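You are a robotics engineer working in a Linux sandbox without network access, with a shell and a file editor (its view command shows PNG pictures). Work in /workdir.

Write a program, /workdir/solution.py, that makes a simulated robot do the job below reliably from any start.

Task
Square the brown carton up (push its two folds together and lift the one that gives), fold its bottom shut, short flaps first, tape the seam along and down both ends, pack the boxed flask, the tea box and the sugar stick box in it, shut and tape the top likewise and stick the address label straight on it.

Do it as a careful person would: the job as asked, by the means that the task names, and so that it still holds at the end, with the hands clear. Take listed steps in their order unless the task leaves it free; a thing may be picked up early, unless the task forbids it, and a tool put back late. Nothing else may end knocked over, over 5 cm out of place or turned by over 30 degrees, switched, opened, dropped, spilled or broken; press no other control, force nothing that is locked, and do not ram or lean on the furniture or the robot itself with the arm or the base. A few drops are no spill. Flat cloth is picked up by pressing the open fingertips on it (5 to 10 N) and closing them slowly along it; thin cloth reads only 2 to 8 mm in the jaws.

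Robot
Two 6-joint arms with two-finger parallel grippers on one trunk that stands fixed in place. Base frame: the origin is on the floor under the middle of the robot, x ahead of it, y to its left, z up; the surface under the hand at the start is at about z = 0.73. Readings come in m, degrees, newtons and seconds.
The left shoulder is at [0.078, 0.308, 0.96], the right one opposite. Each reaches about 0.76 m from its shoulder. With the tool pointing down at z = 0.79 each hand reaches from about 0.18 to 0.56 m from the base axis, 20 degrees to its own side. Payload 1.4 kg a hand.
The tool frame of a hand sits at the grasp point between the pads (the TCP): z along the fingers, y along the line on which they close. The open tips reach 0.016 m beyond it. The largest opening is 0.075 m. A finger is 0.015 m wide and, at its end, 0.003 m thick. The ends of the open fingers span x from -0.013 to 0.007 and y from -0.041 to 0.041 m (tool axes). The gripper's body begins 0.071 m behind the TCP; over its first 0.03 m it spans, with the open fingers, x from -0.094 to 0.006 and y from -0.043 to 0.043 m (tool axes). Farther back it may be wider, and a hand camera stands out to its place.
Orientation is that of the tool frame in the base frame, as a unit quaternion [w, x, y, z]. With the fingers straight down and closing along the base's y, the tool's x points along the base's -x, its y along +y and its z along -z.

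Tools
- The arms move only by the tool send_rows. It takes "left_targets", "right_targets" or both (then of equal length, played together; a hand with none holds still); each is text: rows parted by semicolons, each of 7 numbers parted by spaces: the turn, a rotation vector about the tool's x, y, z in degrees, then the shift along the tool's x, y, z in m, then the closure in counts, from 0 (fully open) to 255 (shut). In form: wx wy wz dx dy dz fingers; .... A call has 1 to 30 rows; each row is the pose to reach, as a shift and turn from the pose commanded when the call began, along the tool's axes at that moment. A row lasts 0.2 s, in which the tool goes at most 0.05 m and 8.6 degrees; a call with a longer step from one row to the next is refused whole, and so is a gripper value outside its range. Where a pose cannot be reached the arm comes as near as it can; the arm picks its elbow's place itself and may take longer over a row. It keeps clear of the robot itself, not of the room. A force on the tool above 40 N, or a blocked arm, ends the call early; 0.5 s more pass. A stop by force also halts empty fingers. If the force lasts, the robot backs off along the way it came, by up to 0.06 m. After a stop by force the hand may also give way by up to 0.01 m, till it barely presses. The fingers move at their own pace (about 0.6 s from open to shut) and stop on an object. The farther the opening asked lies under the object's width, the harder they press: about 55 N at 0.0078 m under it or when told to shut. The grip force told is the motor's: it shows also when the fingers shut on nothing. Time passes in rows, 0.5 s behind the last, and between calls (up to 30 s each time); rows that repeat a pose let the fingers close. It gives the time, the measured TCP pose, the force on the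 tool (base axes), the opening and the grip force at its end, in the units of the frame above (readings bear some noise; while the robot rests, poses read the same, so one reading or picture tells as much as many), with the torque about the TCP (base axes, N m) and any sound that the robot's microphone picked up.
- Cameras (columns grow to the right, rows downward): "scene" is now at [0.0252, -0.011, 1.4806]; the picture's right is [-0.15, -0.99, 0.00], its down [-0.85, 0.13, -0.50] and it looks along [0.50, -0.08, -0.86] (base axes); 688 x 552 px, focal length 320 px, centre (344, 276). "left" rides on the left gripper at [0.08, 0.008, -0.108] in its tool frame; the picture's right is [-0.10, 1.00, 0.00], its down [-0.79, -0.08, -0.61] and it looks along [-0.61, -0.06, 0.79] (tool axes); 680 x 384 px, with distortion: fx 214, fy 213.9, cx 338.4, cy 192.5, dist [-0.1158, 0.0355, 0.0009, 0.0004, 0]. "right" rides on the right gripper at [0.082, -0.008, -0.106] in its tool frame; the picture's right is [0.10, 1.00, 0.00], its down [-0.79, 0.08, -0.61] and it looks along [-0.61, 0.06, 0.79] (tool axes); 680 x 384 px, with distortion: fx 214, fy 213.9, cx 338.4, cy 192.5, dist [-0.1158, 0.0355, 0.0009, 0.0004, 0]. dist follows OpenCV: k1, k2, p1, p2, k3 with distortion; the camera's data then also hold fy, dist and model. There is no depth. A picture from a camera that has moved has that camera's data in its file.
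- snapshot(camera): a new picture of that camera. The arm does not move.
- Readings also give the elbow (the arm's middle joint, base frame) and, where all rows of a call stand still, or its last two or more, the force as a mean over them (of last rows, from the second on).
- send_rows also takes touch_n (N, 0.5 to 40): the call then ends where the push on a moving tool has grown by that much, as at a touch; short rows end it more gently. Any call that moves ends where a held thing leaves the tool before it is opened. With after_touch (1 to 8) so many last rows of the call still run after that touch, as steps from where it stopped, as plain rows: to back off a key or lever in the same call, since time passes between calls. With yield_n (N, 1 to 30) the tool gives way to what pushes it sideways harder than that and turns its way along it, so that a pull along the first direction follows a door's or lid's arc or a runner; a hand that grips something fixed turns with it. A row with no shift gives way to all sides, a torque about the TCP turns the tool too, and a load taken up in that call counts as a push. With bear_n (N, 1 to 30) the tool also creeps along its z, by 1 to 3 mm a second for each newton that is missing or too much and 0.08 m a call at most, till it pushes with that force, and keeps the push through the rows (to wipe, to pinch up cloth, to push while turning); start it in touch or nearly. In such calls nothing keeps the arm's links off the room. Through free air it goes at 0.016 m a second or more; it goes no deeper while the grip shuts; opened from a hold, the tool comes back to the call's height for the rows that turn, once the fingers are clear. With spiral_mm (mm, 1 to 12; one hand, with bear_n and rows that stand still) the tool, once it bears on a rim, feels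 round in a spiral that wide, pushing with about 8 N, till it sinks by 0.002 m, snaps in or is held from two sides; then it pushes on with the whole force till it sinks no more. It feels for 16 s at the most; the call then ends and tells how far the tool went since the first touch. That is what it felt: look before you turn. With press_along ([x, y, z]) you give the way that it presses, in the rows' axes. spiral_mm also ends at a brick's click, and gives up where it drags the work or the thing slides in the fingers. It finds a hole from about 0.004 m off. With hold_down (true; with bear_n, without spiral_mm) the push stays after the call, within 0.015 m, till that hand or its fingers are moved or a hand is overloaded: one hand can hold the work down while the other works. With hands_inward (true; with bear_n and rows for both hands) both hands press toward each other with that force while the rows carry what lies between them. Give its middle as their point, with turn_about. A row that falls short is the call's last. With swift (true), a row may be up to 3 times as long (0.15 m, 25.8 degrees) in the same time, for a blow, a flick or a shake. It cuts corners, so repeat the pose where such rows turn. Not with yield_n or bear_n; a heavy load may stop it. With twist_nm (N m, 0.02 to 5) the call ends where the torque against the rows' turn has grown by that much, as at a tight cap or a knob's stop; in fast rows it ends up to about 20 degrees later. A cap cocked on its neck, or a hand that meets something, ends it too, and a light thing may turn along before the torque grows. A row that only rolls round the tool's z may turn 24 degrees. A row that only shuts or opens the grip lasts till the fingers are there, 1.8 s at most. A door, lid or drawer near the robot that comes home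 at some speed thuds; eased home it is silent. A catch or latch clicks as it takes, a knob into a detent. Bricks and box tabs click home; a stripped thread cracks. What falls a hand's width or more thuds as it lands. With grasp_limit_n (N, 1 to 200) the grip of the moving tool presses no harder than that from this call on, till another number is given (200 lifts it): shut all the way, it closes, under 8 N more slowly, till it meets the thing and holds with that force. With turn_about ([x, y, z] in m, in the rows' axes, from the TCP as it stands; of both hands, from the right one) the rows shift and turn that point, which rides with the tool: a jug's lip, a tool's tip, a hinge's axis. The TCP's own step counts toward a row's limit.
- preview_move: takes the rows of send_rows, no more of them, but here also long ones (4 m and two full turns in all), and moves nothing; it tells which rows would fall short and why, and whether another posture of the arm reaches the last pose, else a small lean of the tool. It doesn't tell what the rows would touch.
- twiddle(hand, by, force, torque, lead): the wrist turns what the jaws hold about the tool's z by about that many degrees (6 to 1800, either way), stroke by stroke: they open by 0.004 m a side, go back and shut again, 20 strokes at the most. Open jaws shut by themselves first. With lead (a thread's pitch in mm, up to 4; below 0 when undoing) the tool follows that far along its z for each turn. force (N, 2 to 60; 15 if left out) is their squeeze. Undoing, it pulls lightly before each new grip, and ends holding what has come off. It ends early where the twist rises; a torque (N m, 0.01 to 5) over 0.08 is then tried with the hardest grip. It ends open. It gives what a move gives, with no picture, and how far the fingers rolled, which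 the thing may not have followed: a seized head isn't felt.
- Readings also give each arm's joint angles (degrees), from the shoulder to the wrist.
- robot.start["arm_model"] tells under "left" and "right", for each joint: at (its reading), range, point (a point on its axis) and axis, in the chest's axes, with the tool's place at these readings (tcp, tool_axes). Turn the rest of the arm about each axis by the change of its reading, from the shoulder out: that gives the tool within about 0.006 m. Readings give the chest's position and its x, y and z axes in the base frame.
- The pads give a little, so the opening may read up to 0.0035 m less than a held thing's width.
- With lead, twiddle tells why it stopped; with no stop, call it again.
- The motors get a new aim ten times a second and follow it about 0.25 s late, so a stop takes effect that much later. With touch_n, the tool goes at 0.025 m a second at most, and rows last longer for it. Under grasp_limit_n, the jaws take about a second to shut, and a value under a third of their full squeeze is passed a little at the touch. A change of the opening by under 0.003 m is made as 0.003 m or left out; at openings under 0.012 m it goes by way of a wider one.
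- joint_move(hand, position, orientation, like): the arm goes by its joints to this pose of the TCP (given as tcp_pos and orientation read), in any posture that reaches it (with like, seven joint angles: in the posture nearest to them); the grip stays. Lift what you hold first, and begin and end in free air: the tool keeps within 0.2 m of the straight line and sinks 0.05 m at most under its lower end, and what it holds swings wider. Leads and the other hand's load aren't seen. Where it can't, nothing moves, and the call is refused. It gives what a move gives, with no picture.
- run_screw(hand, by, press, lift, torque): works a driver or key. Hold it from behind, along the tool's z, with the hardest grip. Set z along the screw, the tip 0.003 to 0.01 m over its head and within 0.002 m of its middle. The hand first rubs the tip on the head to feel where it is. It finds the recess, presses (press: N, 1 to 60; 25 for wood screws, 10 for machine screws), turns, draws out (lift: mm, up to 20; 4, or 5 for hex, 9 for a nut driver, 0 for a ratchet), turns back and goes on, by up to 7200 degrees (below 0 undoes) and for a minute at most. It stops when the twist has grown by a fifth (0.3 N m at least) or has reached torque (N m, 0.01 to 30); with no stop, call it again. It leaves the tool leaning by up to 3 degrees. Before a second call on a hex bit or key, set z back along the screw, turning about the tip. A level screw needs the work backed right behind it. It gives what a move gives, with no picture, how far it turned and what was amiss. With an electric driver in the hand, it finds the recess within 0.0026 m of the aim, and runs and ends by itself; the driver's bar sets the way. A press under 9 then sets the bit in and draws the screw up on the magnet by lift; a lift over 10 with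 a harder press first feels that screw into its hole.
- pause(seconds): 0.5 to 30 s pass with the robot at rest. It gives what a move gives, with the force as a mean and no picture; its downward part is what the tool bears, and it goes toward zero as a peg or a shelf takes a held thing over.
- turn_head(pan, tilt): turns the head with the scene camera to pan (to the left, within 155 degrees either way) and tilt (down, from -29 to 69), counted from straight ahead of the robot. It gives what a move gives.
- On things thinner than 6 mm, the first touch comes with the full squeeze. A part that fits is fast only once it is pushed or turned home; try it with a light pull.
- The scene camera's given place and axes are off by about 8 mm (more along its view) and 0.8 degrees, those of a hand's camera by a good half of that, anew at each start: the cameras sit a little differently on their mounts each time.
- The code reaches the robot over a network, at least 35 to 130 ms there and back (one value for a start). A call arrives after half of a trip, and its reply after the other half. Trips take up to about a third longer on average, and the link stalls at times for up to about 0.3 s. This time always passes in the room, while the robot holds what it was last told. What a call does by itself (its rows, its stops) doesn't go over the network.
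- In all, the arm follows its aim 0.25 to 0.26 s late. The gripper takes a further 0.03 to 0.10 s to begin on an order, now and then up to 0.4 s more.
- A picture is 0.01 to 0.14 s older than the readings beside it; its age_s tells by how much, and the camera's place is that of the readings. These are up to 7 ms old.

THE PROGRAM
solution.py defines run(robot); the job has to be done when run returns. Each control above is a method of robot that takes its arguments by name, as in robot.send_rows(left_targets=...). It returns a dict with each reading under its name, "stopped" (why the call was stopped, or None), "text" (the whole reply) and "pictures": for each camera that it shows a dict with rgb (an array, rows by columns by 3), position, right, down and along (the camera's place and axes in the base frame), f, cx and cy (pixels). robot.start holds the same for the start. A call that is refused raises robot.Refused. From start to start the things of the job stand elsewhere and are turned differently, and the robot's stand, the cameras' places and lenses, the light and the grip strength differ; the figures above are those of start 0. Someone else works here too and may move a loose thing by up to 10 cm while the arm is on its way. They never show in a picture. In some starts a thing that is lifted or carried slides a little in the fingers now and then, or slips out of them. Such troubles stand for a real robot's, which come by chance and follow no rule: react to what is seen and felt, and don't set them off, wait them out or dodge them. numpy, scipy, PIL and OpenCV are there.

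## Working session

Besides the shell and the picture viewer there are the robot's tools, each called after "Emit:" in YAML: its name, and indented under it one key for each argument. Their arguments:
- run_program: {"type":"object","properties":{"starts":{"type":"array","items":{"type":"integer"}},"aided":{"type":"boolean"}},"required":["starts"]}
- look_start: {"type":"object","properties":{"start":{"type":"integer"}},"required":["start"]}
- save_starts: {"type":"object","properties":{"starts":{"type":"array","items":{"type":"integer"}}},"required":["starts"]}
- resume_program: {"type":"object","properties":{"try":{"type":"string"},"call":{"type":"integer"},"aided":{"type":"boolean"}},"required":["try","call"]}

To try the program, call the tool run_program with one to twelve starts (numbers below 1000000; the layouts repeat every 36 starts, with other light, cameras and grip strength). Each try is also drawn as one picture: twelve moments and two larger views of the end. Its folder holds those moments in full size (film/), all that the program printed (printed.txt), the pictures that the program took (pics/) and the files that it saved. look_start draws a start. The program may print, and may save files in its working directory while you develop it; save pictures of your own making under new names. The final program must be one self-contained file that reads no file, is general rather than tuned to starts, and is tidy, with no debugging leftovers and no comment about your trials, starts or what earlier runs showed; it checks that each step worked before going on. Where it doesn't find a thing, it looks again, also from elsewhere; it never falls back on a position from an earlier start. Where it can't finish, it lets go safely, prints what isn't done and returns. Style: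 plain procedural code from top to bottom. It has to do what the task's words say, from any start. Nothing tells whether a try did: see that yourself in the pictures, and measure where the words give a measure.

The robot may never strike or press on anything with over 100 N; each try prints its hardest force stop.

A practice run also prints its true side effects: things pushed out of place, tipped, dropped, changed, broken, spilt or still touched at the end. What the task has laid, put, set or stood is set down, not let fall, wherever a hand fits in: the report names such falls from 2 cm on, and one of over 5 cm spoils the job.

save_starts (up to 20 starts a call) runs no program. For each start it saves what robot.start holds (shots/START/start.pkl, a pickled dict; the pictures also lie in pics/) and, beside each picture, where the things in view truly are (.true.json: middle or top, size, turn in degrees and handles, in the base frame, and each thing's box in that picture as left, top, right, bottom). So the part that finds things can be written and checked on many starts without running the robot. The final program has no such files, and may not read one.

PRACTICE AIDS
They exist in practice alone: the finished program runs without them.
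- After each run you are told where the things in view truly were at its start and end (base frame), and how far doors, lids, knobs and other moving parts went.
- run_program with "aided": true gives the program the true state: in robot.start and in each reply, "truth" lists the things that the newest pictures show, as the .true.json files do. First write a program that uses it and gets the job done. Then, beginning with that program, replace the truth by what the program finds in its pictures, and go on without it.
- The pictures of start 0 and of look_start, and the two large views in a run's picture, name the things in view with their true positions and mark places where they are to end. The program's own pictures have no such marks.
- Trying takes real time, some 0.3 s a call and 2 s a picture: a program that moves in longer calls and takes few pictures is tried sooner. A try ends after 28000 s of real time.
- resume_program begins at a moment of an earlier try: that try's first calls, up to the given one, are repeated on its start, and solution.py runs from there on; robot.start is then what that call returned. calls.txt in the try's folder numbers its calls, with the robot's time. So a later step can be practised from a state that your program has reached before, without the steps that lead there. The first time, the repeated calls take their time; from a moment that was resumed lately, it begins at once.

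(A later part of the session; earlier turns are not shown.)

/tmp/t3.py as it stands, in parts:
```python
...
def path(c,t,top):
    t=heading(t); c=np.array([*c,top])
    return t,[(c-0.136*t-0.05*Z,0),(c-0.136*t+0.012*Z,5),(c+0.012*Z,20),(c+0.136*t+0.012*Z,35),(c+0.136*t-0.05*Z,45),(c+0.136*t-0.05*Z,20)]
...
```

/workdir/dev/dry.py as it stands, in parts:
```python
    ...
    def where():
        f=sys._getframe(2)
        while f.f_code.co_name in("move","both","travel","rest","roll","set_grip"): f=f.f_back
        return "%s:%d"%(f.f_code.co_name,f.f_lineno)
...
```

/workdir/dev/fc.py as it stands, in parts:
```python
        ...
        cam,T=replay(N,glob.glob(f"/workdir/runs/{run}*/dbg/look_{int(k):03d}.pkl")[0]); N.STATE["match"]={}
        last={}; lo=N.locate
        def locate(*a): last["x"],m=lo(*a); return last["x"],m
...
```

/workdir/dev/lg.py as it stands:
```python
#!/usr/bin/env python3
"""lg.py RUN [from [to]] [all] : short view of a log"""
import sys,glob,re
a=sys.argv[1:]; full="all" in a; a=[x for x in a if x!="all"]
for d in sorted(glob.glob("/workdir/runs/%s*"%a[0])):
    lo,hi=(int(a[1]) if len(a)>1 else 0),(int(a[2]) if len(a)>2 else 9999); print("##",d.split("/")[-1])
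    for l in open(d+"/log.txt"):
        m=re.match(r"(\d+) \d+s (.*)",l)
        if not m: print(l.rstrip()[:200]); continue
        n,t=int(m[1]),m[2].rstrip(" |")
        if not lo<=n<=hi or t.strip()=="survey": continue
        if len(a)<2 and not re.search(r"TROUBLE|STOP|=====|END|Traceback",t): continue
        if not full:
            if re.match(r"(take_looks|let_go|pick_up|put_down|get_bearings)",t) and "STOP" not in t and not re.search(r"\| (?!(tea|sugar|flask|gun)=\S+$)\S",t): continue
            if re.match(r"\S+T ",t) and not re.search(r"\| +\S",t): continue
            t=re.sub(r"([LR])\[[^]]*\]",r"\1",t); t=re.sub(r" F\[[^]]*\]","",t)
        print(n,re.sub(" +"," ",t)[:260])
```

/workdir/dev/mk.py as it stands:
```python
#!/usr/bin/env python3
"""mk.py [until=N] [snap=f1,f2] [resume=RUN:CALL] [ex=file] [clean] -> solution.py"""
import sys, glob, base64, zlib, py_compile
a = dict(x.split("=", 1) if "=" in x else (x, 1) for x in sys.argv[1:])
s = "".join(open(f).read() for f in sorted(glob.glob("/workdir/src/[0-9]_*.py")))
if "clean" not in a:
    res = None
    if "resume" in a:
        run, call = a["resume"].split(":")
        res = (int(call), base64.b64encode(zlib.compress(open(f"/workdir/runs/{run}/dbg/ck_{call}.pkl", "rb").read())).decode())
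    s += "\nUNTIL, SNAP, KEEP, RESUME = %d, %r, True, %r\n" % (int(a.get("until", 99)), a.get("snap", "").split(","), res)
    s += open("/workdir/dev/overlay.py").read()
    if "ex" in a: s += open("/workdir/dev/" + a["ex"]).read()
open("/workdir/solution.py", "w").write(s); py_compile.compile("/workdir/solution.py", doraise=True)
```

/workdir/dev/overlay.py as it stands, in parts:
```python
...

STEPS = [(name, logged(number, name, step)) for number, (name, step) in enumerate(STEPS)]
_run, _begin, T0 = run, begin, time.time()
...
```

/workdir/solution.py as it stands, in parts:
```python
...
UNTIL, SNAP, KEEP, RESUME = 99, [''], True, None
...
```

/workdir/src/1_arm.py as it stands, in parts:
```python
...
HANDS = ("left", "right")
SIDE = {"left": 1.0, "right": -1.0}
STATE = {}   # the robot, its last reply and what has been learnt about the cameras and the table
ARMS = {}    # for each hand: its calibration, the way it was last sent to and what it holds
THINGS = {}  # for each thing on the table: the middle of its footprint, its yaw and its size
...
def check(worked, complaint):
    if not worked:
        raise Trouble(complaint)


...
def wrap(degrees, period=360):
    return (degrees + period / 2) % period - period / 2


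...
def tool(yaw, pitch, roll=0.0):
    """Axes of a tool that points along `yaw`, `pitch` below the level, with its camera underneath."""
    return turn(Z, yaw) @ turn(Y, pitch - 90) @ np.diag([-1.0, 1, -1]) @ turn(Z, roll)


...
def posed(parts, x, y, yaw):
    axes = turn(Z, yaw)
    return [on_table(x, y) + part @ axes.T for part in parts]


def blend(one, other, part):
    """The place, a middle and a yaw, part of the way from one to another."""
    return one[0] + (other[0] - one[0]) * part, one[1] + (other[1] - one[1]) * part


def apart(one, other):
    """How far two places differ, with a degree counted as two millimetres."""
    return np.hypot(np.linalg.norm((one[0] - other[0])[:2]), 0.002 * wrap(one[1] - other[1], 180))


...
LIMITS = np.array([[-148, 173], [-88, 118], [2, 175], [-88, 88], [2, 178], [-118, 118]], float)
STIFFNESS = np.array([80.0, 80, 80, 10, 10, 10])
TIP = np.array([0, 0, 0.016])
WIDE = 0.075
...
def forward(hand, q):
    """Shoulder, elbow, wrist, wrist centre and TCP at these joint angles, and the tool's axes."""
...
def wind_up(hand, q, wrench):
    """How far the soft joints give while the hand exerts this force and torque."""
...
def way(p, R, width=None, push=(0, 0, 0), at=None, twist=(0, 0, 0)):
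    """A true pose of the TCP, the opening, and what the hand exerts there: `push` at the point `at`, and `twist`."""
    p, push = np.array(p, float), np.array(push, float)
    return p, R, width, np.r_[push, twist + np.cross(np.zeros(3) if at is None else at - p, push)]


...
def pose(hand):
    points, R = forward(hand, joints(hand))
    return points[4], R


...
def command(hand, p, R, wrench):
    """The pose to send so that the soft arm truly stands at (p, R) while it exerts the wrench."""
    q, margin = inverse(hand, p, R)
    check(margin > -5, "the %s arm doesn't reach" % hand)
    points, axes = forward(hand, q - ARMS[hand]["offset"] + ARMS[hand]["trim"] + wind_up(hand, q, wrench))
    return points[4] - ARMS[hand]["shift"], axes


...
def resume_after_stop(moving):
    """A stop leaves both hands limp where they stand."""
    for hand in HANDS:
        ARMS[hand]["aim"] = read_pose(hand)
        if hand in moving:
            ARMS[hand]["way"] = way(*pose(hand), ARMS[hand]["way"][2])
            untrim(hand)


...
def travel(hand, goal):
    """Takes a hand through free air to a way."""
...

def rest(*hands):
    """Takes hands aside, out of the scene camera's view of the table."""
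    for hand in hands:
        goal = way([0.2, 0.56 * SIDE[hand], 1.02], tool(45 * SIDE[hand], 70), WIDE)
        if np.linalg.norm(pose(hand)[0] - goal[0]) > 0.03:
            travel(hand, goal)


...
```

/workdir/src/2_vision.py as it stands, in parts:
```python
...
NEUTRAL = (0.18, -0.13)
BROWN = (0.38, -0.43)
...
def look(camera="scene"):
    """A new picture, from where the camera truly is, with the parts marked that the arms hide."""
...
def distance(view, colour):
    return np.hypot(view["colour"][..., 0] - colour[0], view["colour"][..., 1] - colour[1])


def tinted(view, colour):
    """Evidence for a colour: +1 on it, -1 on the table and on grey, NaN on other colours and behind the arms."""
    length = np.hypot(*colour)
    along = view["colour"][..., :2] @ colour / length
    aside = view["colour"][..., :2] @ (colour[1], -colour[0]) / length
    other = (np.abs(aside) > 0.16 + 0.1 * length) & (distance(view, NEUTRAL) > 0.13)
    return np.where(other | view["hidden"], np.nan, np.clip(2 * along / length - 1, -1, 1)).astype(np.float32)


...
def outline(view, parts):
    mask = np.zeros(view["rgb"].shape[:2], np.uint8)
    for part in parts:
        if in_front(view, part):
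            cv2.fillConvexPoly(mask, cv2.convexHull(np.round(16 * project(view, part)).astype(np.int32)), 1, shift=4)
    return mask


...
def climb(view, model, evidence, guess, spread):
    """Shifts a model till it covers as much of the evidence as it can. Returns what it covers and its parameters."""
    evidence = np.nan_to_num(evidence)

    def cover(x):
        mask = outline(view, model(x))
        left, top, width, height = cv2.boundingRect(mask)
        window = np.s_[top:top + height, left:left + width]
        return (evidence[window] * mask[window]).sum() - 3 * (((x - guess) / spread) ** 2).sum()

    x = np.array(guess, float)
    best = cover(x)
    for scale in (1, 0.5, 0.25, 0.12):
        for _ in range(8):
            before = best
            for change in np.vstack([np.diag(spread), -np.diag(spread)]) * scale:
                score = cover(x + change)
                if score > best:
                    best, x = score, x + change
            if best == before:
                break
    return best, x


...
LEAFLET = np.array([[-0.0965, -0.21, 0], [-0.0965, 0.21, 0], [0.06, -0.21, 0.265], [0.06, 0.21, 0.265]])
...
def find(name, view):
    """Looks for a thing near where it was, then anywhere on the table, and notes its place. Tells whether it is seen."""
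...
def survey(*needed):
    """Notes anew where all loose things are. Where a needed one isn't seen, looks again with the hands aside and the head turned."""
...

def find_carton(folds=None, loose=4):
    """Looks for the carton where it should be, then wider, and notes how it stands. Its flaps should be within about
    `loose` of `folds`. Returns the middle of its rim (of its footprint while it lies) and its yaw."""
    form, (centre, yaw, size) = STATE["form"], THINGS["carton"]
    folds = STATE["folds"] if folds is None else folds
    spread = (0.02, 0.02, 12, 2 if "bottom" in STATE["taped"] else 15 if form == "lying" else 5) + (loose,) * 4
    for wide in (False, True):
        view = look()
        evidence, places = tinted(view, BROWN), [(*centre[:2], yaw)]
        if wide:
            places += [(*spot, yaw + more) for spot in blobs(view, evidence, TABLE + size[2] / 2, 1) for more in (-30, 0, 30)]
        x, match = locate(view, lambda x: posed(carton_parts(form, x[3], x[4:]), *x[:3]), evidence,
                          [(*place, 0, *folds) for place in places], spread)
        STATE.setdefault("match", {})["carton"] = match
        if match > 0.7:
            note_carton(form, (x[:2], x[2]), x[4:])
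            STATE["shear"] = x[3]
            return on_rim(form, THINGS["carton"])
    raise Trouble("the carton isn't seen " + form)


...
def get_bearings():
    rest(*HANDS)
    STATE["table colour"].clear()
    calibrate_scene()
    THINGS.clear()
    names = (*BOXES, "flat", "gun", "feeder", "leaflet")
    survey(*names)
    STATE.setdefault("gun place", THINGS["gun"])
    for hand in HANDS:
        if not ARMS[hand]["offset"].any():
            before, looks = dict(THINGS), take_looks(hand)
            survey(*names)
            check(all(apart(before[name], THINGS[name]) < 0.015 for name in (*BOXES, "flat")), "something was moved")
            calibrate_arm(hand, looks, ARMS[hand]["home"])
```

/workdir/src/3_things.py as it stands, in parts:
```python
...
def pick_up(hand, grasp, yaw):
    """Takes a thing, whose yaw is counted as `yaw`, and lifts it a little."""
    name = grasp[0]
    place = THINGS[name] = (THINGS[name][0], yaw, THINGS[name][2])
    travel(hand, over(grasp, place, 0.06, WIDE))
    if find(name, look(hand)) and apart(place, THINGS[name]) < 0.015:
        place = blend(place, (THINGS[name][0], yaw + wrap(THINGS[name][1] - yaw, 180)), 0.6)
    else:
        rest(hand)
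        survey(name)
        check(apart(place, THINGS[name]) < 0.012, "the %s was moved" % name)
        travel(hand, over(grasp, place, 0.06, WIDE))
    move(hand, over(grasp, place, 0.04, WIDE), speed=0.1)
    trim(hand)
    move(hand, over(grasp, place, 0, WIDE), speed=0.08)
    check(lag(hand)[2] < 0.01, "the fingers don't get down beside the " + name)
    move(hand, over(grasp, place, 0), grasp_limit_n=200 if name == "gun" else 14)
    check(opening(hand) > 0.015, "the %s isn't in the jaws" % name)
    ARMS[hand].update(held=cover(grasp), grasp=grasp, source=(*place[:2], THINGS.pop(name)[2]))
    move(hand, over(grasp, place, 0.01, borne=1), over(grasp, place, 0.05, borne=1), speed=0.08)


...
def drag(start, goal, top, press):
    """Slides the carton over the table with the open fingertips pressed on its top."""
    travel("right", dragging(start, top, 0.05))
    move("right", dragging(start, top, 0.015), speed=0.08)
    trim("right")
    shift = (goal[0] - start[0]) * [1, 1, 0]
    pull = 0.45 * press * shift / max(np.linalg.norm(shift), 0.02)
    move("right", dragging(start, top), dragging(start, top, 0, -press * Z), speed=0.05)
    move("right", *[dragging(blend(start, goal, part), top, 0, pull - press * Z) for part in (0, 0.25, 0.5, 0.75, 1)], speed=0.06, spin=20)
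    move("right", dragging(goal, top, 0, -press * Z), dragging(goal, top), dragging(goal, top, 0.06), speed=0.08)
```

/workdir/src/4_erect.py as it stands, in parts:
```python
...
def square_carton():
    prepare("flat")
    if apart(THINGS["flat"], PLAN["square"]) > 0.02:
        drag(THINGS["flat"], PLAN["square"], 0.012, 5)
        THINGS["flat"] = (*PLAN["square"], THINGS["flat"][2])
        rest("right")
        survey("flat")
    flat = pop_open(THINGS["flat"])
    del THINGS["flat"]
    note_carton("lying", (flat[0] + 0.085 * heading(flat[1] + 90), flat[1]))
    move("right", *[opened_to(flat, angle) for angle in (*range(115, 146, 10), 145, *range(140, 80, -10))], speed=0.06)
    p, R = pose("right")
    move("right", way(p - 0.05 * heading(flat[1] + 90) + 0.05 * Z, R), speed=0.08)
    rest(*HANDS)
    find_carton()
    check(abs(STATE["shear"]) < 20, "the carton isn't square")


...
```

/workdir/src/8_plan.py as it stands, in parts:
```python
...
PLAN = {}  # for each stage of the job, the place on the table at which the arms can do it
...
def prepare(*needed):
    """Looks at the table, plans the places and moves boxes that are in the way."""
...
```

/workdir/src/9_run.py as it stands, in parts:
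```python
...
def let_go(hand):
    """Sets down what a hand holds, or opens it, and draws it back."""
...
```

View /workdir/v/a.png

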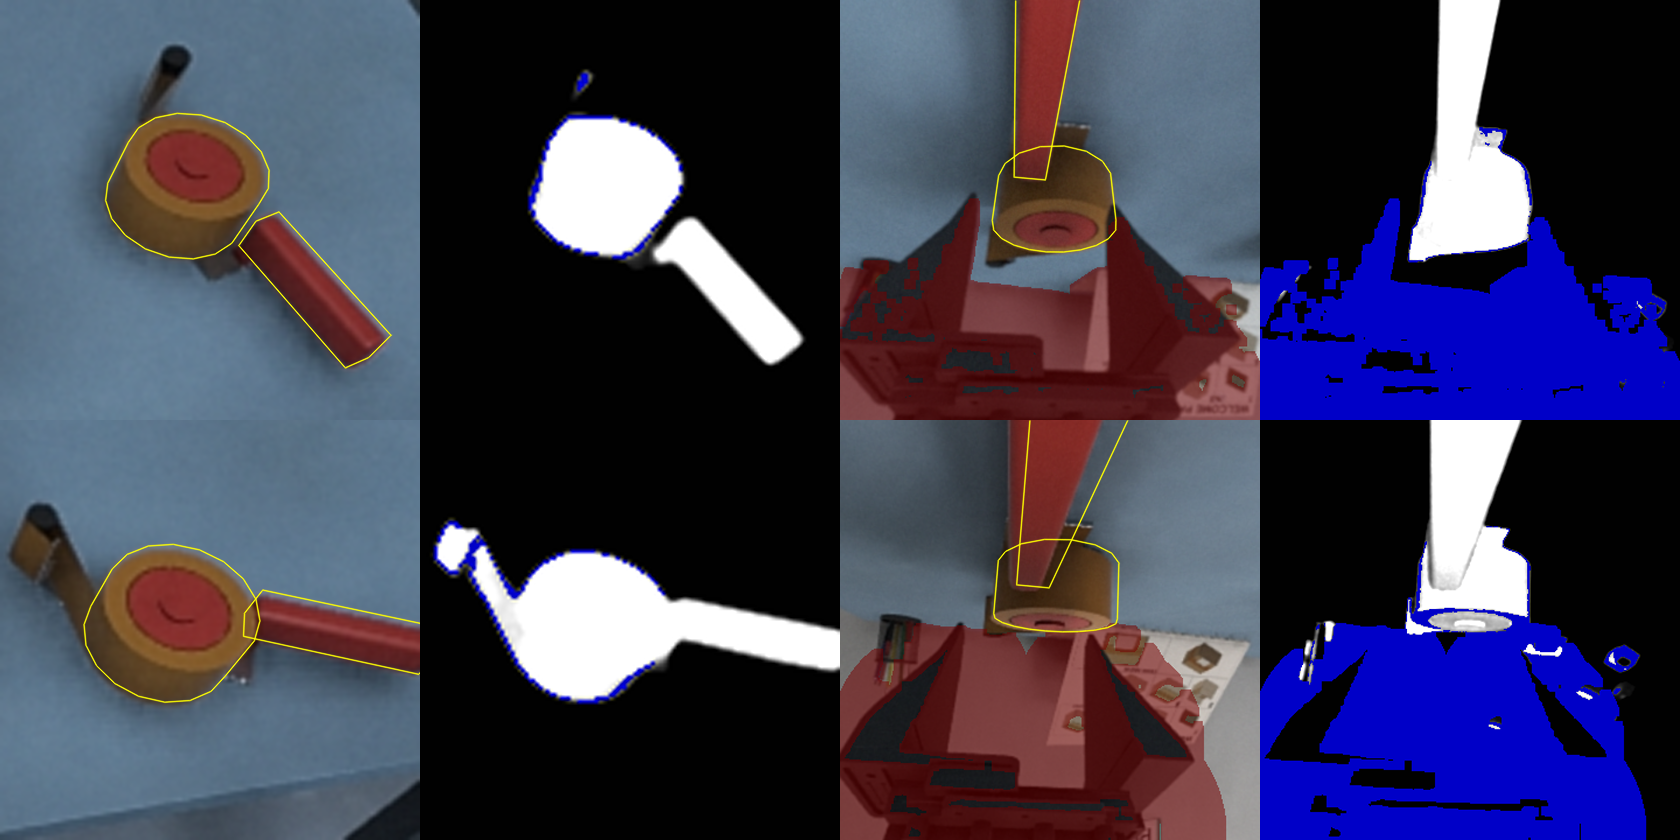

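```bash
cd /workdir && python3 - <<'EOF'
import re
def sub(f,a,b,n=1):
    s=open(f).read(); assert s.count(a)>=1,(f,a); open(f,'w').write(s.replace(a,b) if n==0 else s.replace(a,b,n))
sub('src/1_arm.py','''    check(margin > -5, "the %s arm doesn't reach" % hand)
    points, axes = forward(hand, q - ARMS[hand]["offset"] + ARMS[hand]["trim"] + wind_up(hand, q, wrench))
''','''    check(margin > -25, "the %s arm doesn't reach" % hand)
    points, axes = forward(hand, np.clip(q - ARMS[hand]["offset"] + ARMS[hand]["trim"] + wind_up(hand, q, wrench), *SAFE_LIMITS.T))
''')
sub('src/1_arm.py','''STIFFNESS =''','''SAFE_LIMITS = LIMITS + [[0, 0], [0, 0], [18, 0], [0, 0], [0, 0], [0, 0]]
STIFFNESS =''')
sub('src/2_vision.py','''    return np.where(other | view["hidden"], np.nan, np.clip(2 * along / length - 1, -1, 1)).astype(np.float32)''',
'''    evidence = np.where(distance(view, NEUTRAL) < 0.06, -1, np.clip(2 * along / length - 1, -1, 1))
    return np.where(other | view["hidden"], np.nan, evidence).astype(np.float32)''')
sub('src/2_vision.py','''    evidence = np.nan_to_num(evidence)

    def cover(x):''','''    evidence, reluctance = np.nan_to_num(evidence), 3 + 0.001 * outline(view, model(guess)).sum()

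    def cover(x):''')
sub('src/2_vision.py','''.sum() - 3 * (((x - guess)''','''.sum() - reluctance * (((x - guess)''')
sub('src/2_vision.py','''        evidence, places = tinted(view, BROWN), [(*centre[:2], yaw)]''','''        evidence, places = np.where(STATE["drawings"], np.nan, tinted(view, BROWN)), [(*centre[:2], yaw)]''')
sub('src/2_vision.py','''        if match > 0.7:
            note_carton''','''        if match > 0.65:
            note_carton''')
sub('src/2_vision.py','''    survey(*names)
    STATE.setdefault("gun place"''','''    survey(*names)
    STATE["drawings"] = drawings(look())
    STATE.setdefault("gun place"''')
sub('src/2_vision.py','''def find_carton(''','''def drawings(view):
    """Where the leaflet's drawings have the carton's colour."""
    leaflet = outline(view, posed([LEAFLET], *THINGS["leaflet"][0][:2], THINGS["leaflet"][1]))
    return cv2.dilate(leaflet * (tinted(view, BROWN) > 0), np.ones((5, 5))) > 0


def find_carton(''')
sub('src/3_things.py','''    if find(name, look(hand)) and apart(place, THINGS[name]) < 0.015:
        place = blend(place, (THINGS[name][0], yaw + wrap(THINGS[name][1] - yaw, 180)), 0.6)''','''    if find(name, look(hand)) and apart(place, THINGS[name]) < (0.022 if name == "gun" else 0.015):
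        place = blend(place, (THINGS[name][0], yaw + wrap(THINGS[name][1] - yaw, 180)), 0 if name == "gun" else 0.6)''')
sub('src/4_erect.py','''    prepare("flat")
    if apart(THINGS["flat"], PLAN["square"]) > 0.02:
        drag(THINGS["flat"], PLAN["square"], 0.012, 5)
        THINGS["flat"] = (*PLAN["square"], THINGS["flat"][2])
        rest("right")
        survey("flat")
''','''    prepare("flat")
    for _ in range(3):
        if apart(THINGS["flat"], PLAN["square"]) > 0.014:
            drag(THINGS["flat"], PLAN["square"], 0.012, 5)
            THINGS["flat"] = (*PLAN["square"], THINGS["flat"][2])
            rest("right")
            survey("flat")
''')
sub('src/3_things.py','''    shift = (goal[0] - start[0]) * [1, 1, 0]
''','''    shift, goal = (goal[0] - start[0]) * [1, 1, 0], blend(start, goal, 1 + min(0.4, 0.02 / apart(start, goal)))
''')
EOF
cat > dev/ed.py <<'EOF'
def sub(f,a,b,n=1):
    f="/workdir/"+f; s=open(f).read(); assert s.count(a)>=1,(f,a); assert n==0 or s.count(a)==1,("ambiguous",f,a); open(f,'w').write(s.replace(a,b))
EOF
cd dev && sed -i 's/        last={}; lo=N.locate/        N.STATE.setdefault("drawings",False); last={}; lo=N.locate/' fc.py && python3 fc.py 093_start22:92,103,120 093_start2:87,98; cat t1.py
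```

```text
093_start22 92 lying m0.82 [410. -97.] [ 7. -9.  0.  0.  0.  0.]  {'right bottom flap': 0}
093_start22 103 bottom up m0.78 [ 445. -125.] [ 13. -14.   1.   2.   4.   4.]  {'right bottom flap': 0, 'right wall': 78}
093_start22 120 bottom up m0.75 [ 447. -126.] [ 14. -13.   0.   3.   4. -22.]  {'right bottom flap': 0, 'right wall': 78}
093_start2 87 lying m0.82 [ 498. -204.] [-3. -8.  0.  0.  0.  0.]  {'back bottom flap': 0, 'right bottom flap': 0}
093_start2 98 bottom up m0.78 [ 469. -143.] [ 5. -9.  1.  1.  1.  5.]  {'right bottom flap': 0, 'right wall': 81}
(1320, 1760, 3)
from S import *
from V import shots
import sys,time
N=mod(); ims=[]
TR={"flask":"boxed flask","tea":"tea box","sugar":"sugar stick box","gun":"red tape gun","feeder":"label feeder","leaflet":"leaflet"}
def one(tag,last,f,T):
    N.begin(Still(last,{"scene":f})); t=time.time()
    try: N.calibrate_scene()
    except N.Trouble as e: print(tag,e); return
    N.THINGS.clear(); v=N.look(); s=""; parts=[]
    for n in(*N.BOXES,"flat","gun","feeder","leaflet"):
        ok=N.find(n,v); s+=" %s %.2f"%(n[:4],N.STATE["match"][n])
        if ok:
            c,yaw,size=N.THINGS[n]; parts+=N.posed(N.shape(n,v)[0],*c[:2],yaw)[::1 if n!="flat" else 2]
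            if n=="flat" and "brown carton" in T:
                t_=T["brown carton"]; tc=np.array(t_["centre"])-0.085*N.heading(t_["yaw"]+180); s+=" (%d,%d,%d)"%(*((c-tc)[:2]*1000).round(),round(N.wrap(yaw-t_["yaw"]-90,180)))
            elif TR.get(n) in T:
                t_=T[TR[n]]; s+=" (%d,%d,%d)"%(*((c-t_["centre"])[:2]*1000).round(),round(N.wrap(yaw-t_["yaw"]-90*(n in("feeder","leaflet")),180)))
    print(tag,np.round(N.STATE["edges"],3),s,"%.1fs"%(time.time()-t))
    w=dict(v,rgb=np.where(v["hidden"][...,None],v["rgb"]//2+np.uint8([100,0,0]),v["rgb"])); ims.append(draw(N,w,parts,(100,40,660,420),.9))
if sys.argv[1]=="runs":
  for run in('083_start0','083_start3','083_start9','083_start19','083_start27','084_start22'):
    S=shots(run); T={}
    for f,(cam,last,seen) in S[::-1]: T.update(seen)
    one(run,S[1][1][1],S[1][0],T)
else:
  for s in map(int,sys.argv[1:]):
    f=f'../shots/{s}/pics/000_scene.png'; one(s,pickle.load(open(f'../shots/{s}/start.pkl','rb')),f,{t['name']:t for t in json.load(open(f.replace('.png','.true.json')))['things']})
sheet(ims[:9],3)
```

```bash
cd /workdir && python3 - <<'EOF'
import sys; sys.path.insert(0,'dev')
from ed import sub
sub('src/9_run.py','''                for hand in HANDS:
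                    let_go(hand)
                rest(*HANDS)
''','''                stand_back()
''')
sub('src/9_run.py','''STEPS = [''','''def stand_back():
    for action in (let_go, rest, let_go, rest):
        for hand in HANDS:
            try:
                if np.linalg.norm(pose(hand)[0] - resting(hand)[0]) > 0.03:
                    action(hand)
            except (Trouble, STATE["robot"].Refused) as trouble:
                print("drawing the %s hand back: %s" % (hand, trouble))


STEPS = [''')
sub('src/1_arm.py','''def rest(*hands):
    """Takes hands aside, out of the scene camera's view of the table."""
    for hand in hands:
        goal = way([0.2, 0.56 * SIDE[hand], 1.02], tool(45 * SIDE[hand], 70), WIDE)
        if np.linalg.norm(pose(hand)[0] - goal[0]) > 0.03:
            travel(hand, goal)
''','''def resting(hand):
    """A way aside, out of the scene camera's view of the table."""
    return way([0.2, 0.56 * SIDE[hand], 1.02], tool(45 * SIDE[hand], 70), WIDE)


def rest(*hands):
    for hand in hands:
        if np.linalg.norm(pose(hand)[0] - resting(hand)[0]) > 0.03:
            travel(hand, resting(hand))
''')
sub('dev/overlay.py','''STEPS = [(name, logged''','''ATTEMPTS = TRIES
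STEPS = [(name, logged''')
sub('dev/mk.py','''"\\nUNTIL, SNAP, KEEP, RESUME = %d, %r, True, %r\\n" % (int(a.get("until", 99)),''','''"\\nTRIES, UNTIL, SNAP, KEEP, RESUME = %d, %d, %r, True, %r\\n" % (int(a.get("tries", 4)), int(a.get("until", 99)),''')
sub('dev/lg.py','''glob.glob("/workdir/runs/%s*"%a[0])''','''glob.glob("/workdir/runs/%s"%(a[0]+"*"*("_" not in a[0])))''')
EOF
python3 dev/mk.py tries=1
```

```text
(no output)
```

Emit:
run_program:
  starts: [22,2,9]
  aided: true

```text
start 22: the program ran to its end; ended at 537 s after 257 calls; force stops 0; side effects: none; picture: runs/094_start22/film.png
truly, at the start (base frame, m): brown carton middle [0.445, -0.163, 0.732], turned -85.0 degrees; boxed flask middle [0.38, 0.192, 0.757], turned -95.0 degrees; brown carton inside top [0.401, -0.167, 0.818], turned -85.0 degrees; tea box middle [0.498, 0.166, 0.751], turned -114.0 degrees; sugar stick box middle [0.627, 0.003, 0.747], turned 144.0 degrees; address label middle [0.614, 0.207, 0.805], turned -104.0 degrees; brown carton left bottom flap middle [0.353, -0.136, 0.739], turned to 0.0 degrees (shut 90.0, open 0.0); brown carton front bottom flap middle [0.352, -0.171, 0.732], turned to 0.0 degrees (shut 90.0, open 0.0); brown carton left wall middle [0.442, -0.128, 0.739], turned to 2.0 degrees (shut 90.0, open 0.0); brown carton back bottom flap middle [0.366, -0.34, 0.742], turned to 0.0 degrees (shut 90.0, open 0.0); brown carton left top flap middle [0.532, -0.12, 0.739], turned to 0.0 degrees (shut 90.0, open 0.0); brown carton back wall middle [0.459, -0.332, 0.742], turned to 178.0 degrees (shut 90.0, open 0.0); brown carton front top flap middle [0.539, -0.155, 0.732], turned to 0.0 degrees (shut 90.0, open 0.0); brown carton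 back top flap middle [0.553, -0.324, 0.742], turned to 0.0 degrees (shut 90.0, open 0.0)
truly, at the end (base frame, m): brown carton middle [0.375, -0.25, 0.782], turned 127.0 degrees; boxed flask middle [0.391, 0.242, 0.757], turned -8.0 degrees; brown carton inside top [0.443, -0.197, 0.738], turned 127.0 degrees; tea box middle [0.419, 0.37, 0.751], turned 95.0 degrees; sugar stick box middle [0.567, 0.352, 0.747], turned -82.0 degrees; address label middle [0.614, 0.207, 0.805], turned -104.0 degrees; red tape gun middle [0.425, -0.506, 0.759], turned 65.0 degrees; brown carton front top flap middle [0.374, -0.25, 0.876], turned to -0.2 degrees (shut 90.0, open 0.0); brown carton left top flap middle [0.516, -0.291, 0.872], turned to -0.3 degrees (shut 90.0, open 0.0)
truly, parts that move: brown carton left bottom flap turns from 90 (shut) to 0 (open) degrees: 0 at the start, -0.9 to 107.8 on the way, 89.9 at the end; brown carton front bottom flap turns from 90 (shut) to 0 (open) degrees: 0 at the start, -5.4 to 90.3 on the way, 90.2 at the end; brown carton left wall turns from 90 (shut) to 0 (open) degrees: 2 at the start, 2 to 110.7 on the way, 87.8 at the end; brown carton back bottom flap turns from 90 (shut) to 0 (open) degrees: 0 at the start, -6.4 to 90.3 on the way, 90.2 at the end; brown carton left top flap turns from 90 (shut) to 0 (open) degrees: 0 at the start, -4.2 to 15.8 on the way, -0.3 at the end; brown carton back wall turns from 90 (shut) to 0 (open) degrees: 178 at the start, 69.3 to 178 on the way, 92.2 at the end; brown carton front top flap turns from 90 (shut) to 0 (open) degrees: 0 at the start, -1.2 to 4.7 on the way, -0.2 at the end; brown carton back top flap turns from 90 (shut) to 0 (open) degrees: 0 at the start, -1.2 to 3.6 on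 the way, 0.8 at the end
packing the flask: the left arm doesn't reach
Not done: packing the flask, packing the tea, packing the sugar, folding the top's short flaps, shutting and taping the top, putting the gun back, sticking the label on

start 2: the program ran to its end; ended at 472 s after 228 calls; force stops 0; side effects: none; picture: runs/094_start2/film.png
truly, at the start (base frame, m): boxed flask middle [0.399, 0.099, 0.757], turned 90.0 degrees; brown carton inside top [0.493, -0.215, 0.818], turned -90.0 degrees; tea box middle [0.518, 0.171, 0.751], turned 33.0 degrees; sugar stick box middle [0.548, -0.028, 0.747], turned 0.0 degrees; address label middle [0.663, 0.06, 0.805], turned -90.0 degrees; brown carton front bottom flap middle [0.444, -0.215, 0.732], turned to 0.0 degrees (shut 90.0, open 0.0); brown carton left bottom flap middle [0.448, -0.18, 0.739], turned to 0.0 degrees (shut 90.0, open 0.0); brown carton back bottom flap middle [0.444, -0.385, 0.742], turned to 0.0 degrees (shut 90.0, open 0.0); brown carton left wall middle [0.538, -0.18, 0.739], turned to 2.0 degrees (shut 90.0, open 0.0); brown carton back wall middle [0.538, -0.385, 0.742], turned to 178.0 degrees (shut 90.0, open 0.0); brown carton left top flap middle [0.628, -0.18, 0.739], turned to 0.0 degrees (shut 90.0, open 0.0); brown carton front top flap middle [0.632, -0.215, 0.732], turned to 0.0 degrees (shut 90.0, open 0.0); brown carton back top flap middle [0.632, -0.385, 0.742], turned to 0.0 degrees (shut 90.0, open 0.0)
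truly, at the end (base frame, m): brown carton middle [0.471, -0.133, 0.866], turned -32.0 degrees; boxed flask middle [0.597, 0.274, 0.757], turned 131.0 degrees; brown carton inside top [0.516, -0.059, 0.911], turned -32.0 degrees; tea box middle [0.489, 0.177, 0.751], turned -2.0 degrees; sugar stick box middle [0.432, 0.263, 0.747], turned 10.0 degrees; address label middle [0.663, 0.06, 0.805], turned -90.0 degrees; red tape gun middle [0.47, -0.439, 0.759], turned 63.0 degrees
truly, parts that move: brown carton front bottom flap turns from 90 (shut) to 0 (open) degrees: 0 at the start, -1.3 to 90.3 on the way, 90.2 at the end; brown carton left bottom flap turns from 90 (shut) to 0 (open) degrees: 0 at the start, 0 to 115.6 on the way, 90 at the end; brown carton back bottom flap turns from 90 (shut) to 0 (open) degrees: 0 at the start, -8.2 to 90.3 on the way, 90.3 at the end; brown carton left wall turns from 90 (shut) to 0 (open) degrees: 2 at the start, 2 to 108.6 on the way, 87.7 at the end; brown carton back wall turns from 90 (shut) to 0 (open) degrees: 178 at the start, 71.4 to 178 on the way, 92.3 at the end; brown carton left top flap turns from 90 (shut) to 0 (open) degrees: 0 at the start, -1.5 to 3 on the way, 0 at the end; brown carton front top flap turns from 90 (shut) to 0 (open) degrees: 0 at the start, -11 to 4.9 on the way, 1.1 at the end; brown carton back top flap turns from 90 (shut) to 0 (open) degrees: 0 at the start, -2.1 to 2.4 on the way, 2.4 at the end
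standing the carton upright: the flap isn't in the jaws
Not done: standing the carton upright, packing the flask, packing the tea, packing the sugar, folding the top's short flaps, shutting and taping the top, putting the gun back, sticking the label on

start 9: the program ran to its end; ended at 106 s after 66 calls; force stops 0; side effects: none; picture: runs/094_start9/film.png
truly, at the start (base frame, m): boxed flask middle [0.378, 0.195, 0.757], turned -90.0 degrees; brown carton inside top [0.487, -0.056, 0.818], turned -95.0 degrees; tea box middle [0.504, 0.3, 0.751], turned 173.0 degrees; sugar stick box middle [0.498, 0.122, 0.747], turned 0.0 degrees; address label middle [0.613, 0.21, 0.805], turned -90.0 degrees; brown carton back bottom flap middle [0.422, -0.22, 0.742], turned to 0.0 degrees (shut 90.0, open 0.0); brown carton front bottom flap middle [0.438, -0.051, 0.732], turned to 0.0 degrees (shut 90.0, open 0.0); brown carton left bottom flap middle [0.445, -0.016, 0.739], turned to 0.0 degrees (shut 90.0, open 0.0); brown carton back wall middle [0.515, -0.229, 0.742], turned to 178.0 degrees (shut 90.0, open 0.0); brown carton left wall middle [0.535, -0.025, 0.739], turned to 2.0 degrees (shut 90.0, open 0.0); brown carton back top flap middle [0.609, -0.238, 0.742], turned to 0.0 degrees (shut 90.0, open 0.0); brown carton left top flap middle [0.624, -0.033, 0.739], turned to 0.0 degrees (shut 90.0, open 0.0); label feeder middle [0.639, 0.21, 0.767], turned -90.0 degrees
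truly, at the end (base frame, m): brown carton middle [0.531, -0.06, 0.732], turned -95.0 degrees; boxed flask middle [0.443, 0.297, 0.799], turned -38.0 degrees; brown carton inside top [0.487, -0.056, 0.818], turned -95.0 degrees; tea box middle [0.461, 0.302, 0.751], turned 176.0 degrees; sugar stick box middle [0.512, 0.4, 0.747], turned 10.0 degrees; address label middle [0.613, 0.21, 0.805], turned -90.0 degrees; red tape gun middle [0.542, -0.501, 0.759], turned 10.0 degrees
truly, parts that move: brown carton back bottom flap turns from 90 (shut) to 0 (open) degrees: 0 at the start, 0 to 0 on the way, 0 at the end; brown carton front bottom flap turns from 90 (shut) to 0 (open) degrees: 0 at the start, 0 to 0 on the way, 0 at the end; brown carton left bottom flap turns from 90 (shut) to 0 (open) degrees: 0 at the start, 0 to 0 on the way, 0 at the end; brown carton back wall turns from 90 (shut) to 0 (open) degrees: 178 at the start, 178 to 178 on the way, 178 at the end; brown carton left wall turns from 90 (shut) to 0 (open) degrees: 2 at the start, 2 to 2 on the way, 2 at the end; brown carton back top flap turns from 90 (shut) to 0 (open) degrees: 0 at the start, 0 to 0 on the way, 0 at the end; brown carton left top flap turns from 90 (shut) to 0 (open) degrees: 0 at the start, 0 to 0 on the way, 0 at the end; brown carton front top flap turns from 90 (shut) to 0 (open) degrees: 0 at the start, 0 to 0 on the way, 0 at the end
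squaring the carton: can't find the tea
Not done: squaring the carton, standing the carton bottom up, laying the gun ready, folding the bottom's short flaps, shutting and taping the bottom, laying the carton on its end, standing the carton upright, packing the flask, packing the tea, packing the sugar, folding the top's short flaps, shutting and taping the top, putting the gun back, sticking the label on
```

```bash
cd /workdir && python3 dev/lg.py 094_start22 118 260
```

```text
## 094_start22
126  survey [gun 0.77 [418,-499] 69 err [-8,6] 4]
126 ===== 4 folding the bottom's short flaps real 244s
128  carton prepare:1633 bottom up 0.86 [447,-118] 12 shear -10 [3,3,3,5] err [5,-15] 0
128  plan 0.1s
129  carton fold_short_flaps:1153 bottom up 0.86 [447,-118] 12 shear -10 [3,4,3,5] err [5,-15] 0
132 fold_short_flaps:1164 |L e[1,0,-3] r0 o59.9 |R e[0,-1,0] r0 o59.9
133 fold_short_flaps:1165 |L e[1,1,-2] r0 o3.1 |R e[0,-1,0] r0 o3.1 | in=[430,-115,911,-72,0] lw=84
134 fold_short_flaps:1167 |L e[3,5,-3] r1 o3.1 |R e[1,-2,-2] r0 o3.1 | C=[315,-132,867,-73,90]
135 fold_short_flaps:1169 |L e[0,1,-1] r0 o40.3 |R e[0,1,-3] r0 o40.3
136 fold_short_flaps:1170 |L e[-1,-1,-2] r0 o75.0 |R e[1,0,0] r0 o75.0
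137 fold_short_flaps:1171 |L e[7,-6,3] r3 o75.0 |R e[2,-3,2] r1 o75.0 | kb=-1 lb=86 lw=87 rb=87
138 fold_short_flaps:1172 |L e[-1,5,15] r1 o75.0 |R e[-5,-12,-5] r3 o75.0 | C=[311,-129,868,-74,89] fb=7 lb=107 rb=148
139 fold_short_flaps:1174 |L e[-2,1,0] r0 o75.0 |R e[-2,0,-1] r0 o75.0 | fb=1 lb=55 rb=77
139 ===== 5 shutting and taping the bottom real 276s
140  carton fold_long_flaps:1180 bottom up 0.82 [398,-110] 15 shear -5 [62,0,62,1] err [1,-2] 1 in=[397,-108,911,-76,0]
143 fold_long_flaps:1183 |R e[0,1,2] r1 o0.0
144 fold_long_flaps:1185 |R e[-2,0,-2] r0 o0.0 | in=[395,-103,911,-77,0] lb=101 rb=101
145 fold_long_flaps:1188 |L e[-2,1,-1] r0 o60.2 |R e[-1,0,-2] r0 o0.0
146 fold_long_flaps:1189 |L e[-2,1,-1] r1 o3.1 |R e[-2,0,-2] r0 o0.0 | kb=1
147 fold_long_flaps:1191 |L e[0,4,-4] r1 o2.8 |R e[-2,-1,-3] r0 o0.0 | kb=52
148 fold_long_flaps:1193 |L e[0,4,-4] r1 o2.8 |R e[-1,2,-1] r0 o0.0 | lb=85 rb=88
149 fold_long_flaps:1194 |L e[0,1,1] r1 o2.8 | in=[393,-110,914,-76,0] kb=70 fb=-4
150 fold_long_flaps:1196 |L e[-1,1,0] r1 o2.8 |R e[0,0,4] r1 o0.0
151 fold_long_flaps:1197 |L e[0,0,0] r1 o2.8 |R e[-1,-1,5] r1 o0.0
152 fold_long_flaps:1199 |L e[1,-1,-4] r1 o13.7 |R e[-2,-2,0] r1 o0.0 | kb=73 fb=0
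153 fold_long_flaps:1200 |R e[-5,-3,-8] r3 o0.0 | kb=90 lb=89
154  carton fold_long_flaps:1201 bottom up 0.82 [391,-114] 16 shear -5 [90,-1,91,86] err [0,-3] 1
155 fold_long_flaps:1202 |L e[0,3,-1] r0 o59.6 |R e[-5,-3,-8] r3 o0.0
156 fold_long_flaps:1204 |L e[1,2,0] r0 o2.8 |R e[-6,-3,-8] r3 o0.0
157 fold_long_flaps:1206 |L e[-4,-1,0] r1 o2.5 |R e[-6,-3,-8] r3 o0.0 | in=[388,-113,911,-75,0] fb=71
158 fold_long_flaps:1208 |L e[-4,-1,0] r1 o2.5 |R e[1,2,-2] r0 o0.0 | kb=82
159 hold_shut:1217 |L e[1,-1,5] r1 o2.5 | in=[486,-66,918,-30,0] kb=84 fb=75
160  carton hold_shut:1220 bottom up 0.88 [496,-73] 61 shear -3 [90,72,91,87] err [10,-7] 1
162 hold_shut:1222 |L e[1,-1,5] r1 o2.5 |R e[1,0,3] r0 o0.0
163 hold_shut:1224 |L e[-1,0,-2] r1 o2.5 |R e[-3,1,-5] r1 o0.0 | in=[484,-64,911,-29,0] kb=89
164 hold_shut:1226 |L e[1,0,-3] r1 o13.7 |R e[-4,1,-4] r1 o0.0 | fb=71
165 hold_shut:1227 |R e[-1,4,7] r1 o0.0 | kt=3
166  carton hold_shut:1228 bottom up 0.88 [487,-64] 62 shear -4 [90,75,90,90] err [3,-3] 1
167 hold_shut:1229 |L e[1,-4,8] r1 o43.7 |R e[-1,4,7] r1 o0.0
168 hold_shut:1230 |L e[-11,-2,-6] r3 o43.7 |R e[6,6,11] r3 o0.0 | fb=88
169 hold_shut:1232 |L e[-11,-2,-6] r3 o43.7 |R e[-1,0,-3] r1 o0.0 | ft=0
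171  carton hold_shut:1235 bottom up 0.86 [484,-62] 61 shear -5 [90,89,90,94] C=[441,-137,866,-29,90]
173  find [gun 0.74 [419,-505] 66 err [-7,0] 1]
179 take_gun:1283T |L e[-11,-2,-6] r2 o43.7 |R e[1,6,1] r1 o21.8 | gun=[675,-165,1029,107,91]
180 run_tape:1304 |L e[-11,-2,-6] r2 o43.7 |R e[4,1,-9] r1 o21.8 | gun=[665,-162,997,157,90]
181 run_tape:1306 |L e[-3,0,-6] r1 o43.7 |R e[4,1,-10] r2 o21.8
182 run_tape:1307 |L e[-1,1,-6] r0 o43.7 |R e[-5,-1,3] r0 o21.8 | gun=[643,-158,1011,25,91] rip
183 run_tape:1309 |L e[-2,2,-6] r1 o43.7 |R e[-26,13,7] r7 o21.8 | gun=[606,-132,1069,132,91] rip,rip
184 run_tape:1314 |L e[-2,2,-6] r1 o43.7 |R e[-24,11,-5] r7 o21.8 | gun=[545,-100,1074,-10,91] snap,rip
185 run_tape:1316 |L e[-2,2,-6] r1 o43.7 |R e[-20,8,-11] r6 o21.8 | gun=[545,-99,1074,-28,90]
186 run_tape:1316 |L e[-2,2,-6] r1 o43.7 |R e[-14,3,-10] r3 o21.8 | gun=[585,-120,1076,-33,90] rip
187 run_tape:1316 |L e[-2,2,-6] r1 o43.7 |R e[-11,0,-9] r2 o21.8 | gun=[550,-102,1076,-32,90] rip
188 run_tape:1316 |L e[-2,2,-6] r1 o43.7 |R e[-11,-2,-9] r2 o21.8 | gun=[511,-81,1078,-29,90] rip
189 run_tape:1317 |L e[0,-1,0] r0 o0.0 |R e[-11,-2,-9] r2 o21.8
190 run_tape:1319 |R e[-11,-3,-6] r2 o21.8 | gun=[453,-48,1081,-27,90] rip
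191 run_tape:1319 |R e[-9,-4,-5] r2 o21.8 | gun=[392,-14,1077,-27,90] rip
192 run_tape:1319 |R e[-6,-5,-3] r2 o21.8 | gun=[336,15,1070,-26,91] rip
193 run_tape:1320 |L e[2,-2,1] r0 o0.0 |R e[-7,-5,-3] r2 o21.8
194 run_tape:1321 |L e[0,1,5] r1 o0.0 |R e[-7,-5,-3] r2 o21.8
195 run_tape:1324 |L e[0,2,5] r1 o0.0 |R e[-7,-5,0] r2 o21.8 | gun=[319,22,1066,-26,91]
196 run_tape:1324 |L e[0,2,5] r1 o0.0 |R e[-12,-5,-29] r6 o21.8 | gun=[302,26,1034,-31,86]
197 run_tape:1325 |L e[0,2,5] r1 o0.0 |R e[2,-14,0] r2 o21.8 | gun=[305,35,1031,-28,91] rip
198 run_tape:1326 |L e[0,2,5] r1 o0.0 |R e[2,-14,-7] r2 o21.8 | gun=[305,35,1041,-28,90] rip
199 run_tape:1327 |L e[0,2,5] r1 o0.0 |R e[2,-13,0] r1 o21.8 | gun=[306,36,997,-28,90] rip
200 run_tape:1328 |L e[6,-1,5] r2 o0.0 |R e[1,-9,5] r4 o21.8 | C=[448,-143,866,-27,90] gun=[351,14,1018,-26,92] snap
201 run_tape:1329 |L e[5,-1,5] r2 o0.0 |R e[-2,-8,-37] r1 o21.8 | gun=[280,43,1062,-28,91]
202 run_tape:1331 |L e[-1,-1,-1] r1 o0.0 |R e[-2,-8,-37] r1 o21.8
211  carton shut_and_tape:1350 bottom up 0.87 [492,-70] 64 shear -2 [89,91,90,91] err [4,-4] 1 in=[488,-66,911,-27,0]
211 ===== 6 laying the carton on its end real 514s
213  carton prepare:1633 bottom up 0.87 [491,-69] 64 shear -5 [89,91,90,93] err [3,-3] 1
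213  plan 0.1s
214  carton lay_on_end:1063 bottom up 0.88 [492,-70] 64 shear -3 [89,91,92,93] err [4,-4] 1
217 lay_on_end:1070 |L e[0,0,3] r0 o75.0 |R e[-2,0,-32] r0 o75.0
218 lay_on_end:1072 |L e[-3,0,-1] r1 o75.0 |R e[5,4,-13] r1 o75.0
219 lay_on_end:1073 |L e[0,-3,-5] r1 o75.0 |R e[-11,3,1] r3 o75.0 | in=[520,-117,880,-153,0]
220 lay_on_end:1074 |L e[2,-5,6] r2 o75.0 |R e[-2,0,8] r3 o75.0 | C=[493,-196,853,90,88]
221 lay_on_end:1076 |L e[0,-3,-4] r0 o75.0 |R e[-2,5,-31] r1 o75.0
224  carton lay_on_end:1079 on end 0.87 [454,-108] -2 shear -0 [0,0,0,0]
224 ===== 7 standing the carton upright real 544s
226  carton prepare:1633 on end 0.87 [456,-106] 0 shear -1 [0,0,0,0]
226  plan 0.1s
227  carton stand_up:1021 on end 0.87 [456,-105] 0 shear -1 [0,0,0,0]
228 stand_up:1027T |R e[1,0,-30] r1 o49.8 | kt=0
229 stand_up:1028 |R e[2,3,-21] r2 o12.9 | C=[570,-195,859,165,88] lt=-4
230 stand_up:1029 |R e[7,5,-8] r5 o3.1 | C=[522,-192,860,173,88] lt=2
231 stand_up:1031 |R e[6,4,-29] r2 o2.8 | C=[321,-68,824,121,90] lt=5
232 stand_up:1032 |R e[4,6,-24] r2 o3.1 | C=[334,-85,799,122,91] lt=15
233 stand_up:1034 |R e[-1,1,-35] r0 o75.0 | in=[418,-45,738,134,0] lt=0
234 stand_up:1036T |R e[1,0,-34] r0 o75.0 | in=[443,-197,738,127,0]
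235  carton stand_up:1037 upright 0.84 [443,-197] 38 shear -0 [2,-2,6,4] err [0,0] 1
235 ===== 8 packing the flask real 571s
237  carton prepare:1633 upright 0.84 [444,-198] 38 shear 0 [5,-3,8,4] err [1,-1] 1
237  plan 0.1s
238  carton pack:1398 upright 0.84 [444,-198] 38 shear 1 [5,-3,8,4] err [1,-1] 1
240  find [flask 0.79 [368,241] -8 err [-24,1] 0]
242  survey [flask 0.80 [391,241] -8 err [-1,1] 0]
248  carton pack:1401 upright 0.84 [444,-198] 38 shear 1 [6,-3,8,4] err [1,-1] 1
248 TROUBLE command:203 the left arm doesn't reach
249 pack:1406T |L e[-2,1,-1] r0 o53.2 | STOP the left arm doesn't reach
257 END real 598s
```

```bash
cd /workdir && ls runs/094_start22; sed -n '199,203p' runs/094_start22/calls.txt | cut -c1-600; grep -E "^(199|200|201|202|203) " runs/094_start22/log.txt | cut -c1-200; grep -rhoE "(fell|falls|fall) short[^.]*\." runs/*/printed.txt | sort | uniq -c | sort -rn | head
```

```text
calls.txt
dbg
film
film.png
log.txt
pics
printed.txt
solution.py
199 420.7 s send_rows
200 423.5 s send_rows
201 426.9 s send_rows
202 430.7 s send_rows
203 434.8 s send_rows
199 421s run_tape:1327 |L e[0,2,5] r1 F[-1,0,17] o0.0 |R[276,60,1021] e[2,-13,0] r1 F[-6,3,-2] o21.8 | gun=[306,36,997,-28,90]  rip 
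200 424s run_tape:1328 |L e[6,-1,5] r2 F[1,0,15] o0.0 |R[328,34,1055] e[1,-9,5] r4 F[-5,3,-4] o21.8 | C=[448,-143,866,-27,90] gun=[351,14,1018,-26,92]  snap 
201 427s run_tape:1329 |L e[5,-1,5] r2 F[0,1,15] o0.0 |R[251,68,1093] e[-2,-8,-37] r1 F[0,0,-5] o21.8 | gun=[280,43,1062,-28,91]  
202 431s run_tape:1331 |L[460,121,989] e[-1,-1,-1] r1 F[2,0,1] o0.0 |R e[-2,-8,-37] r1 F[0,0,-4] o21.8 |  
      1 fall short: row 2 (row 2: joint 2 at its end (1 is at the shoulder); short by 0.
```

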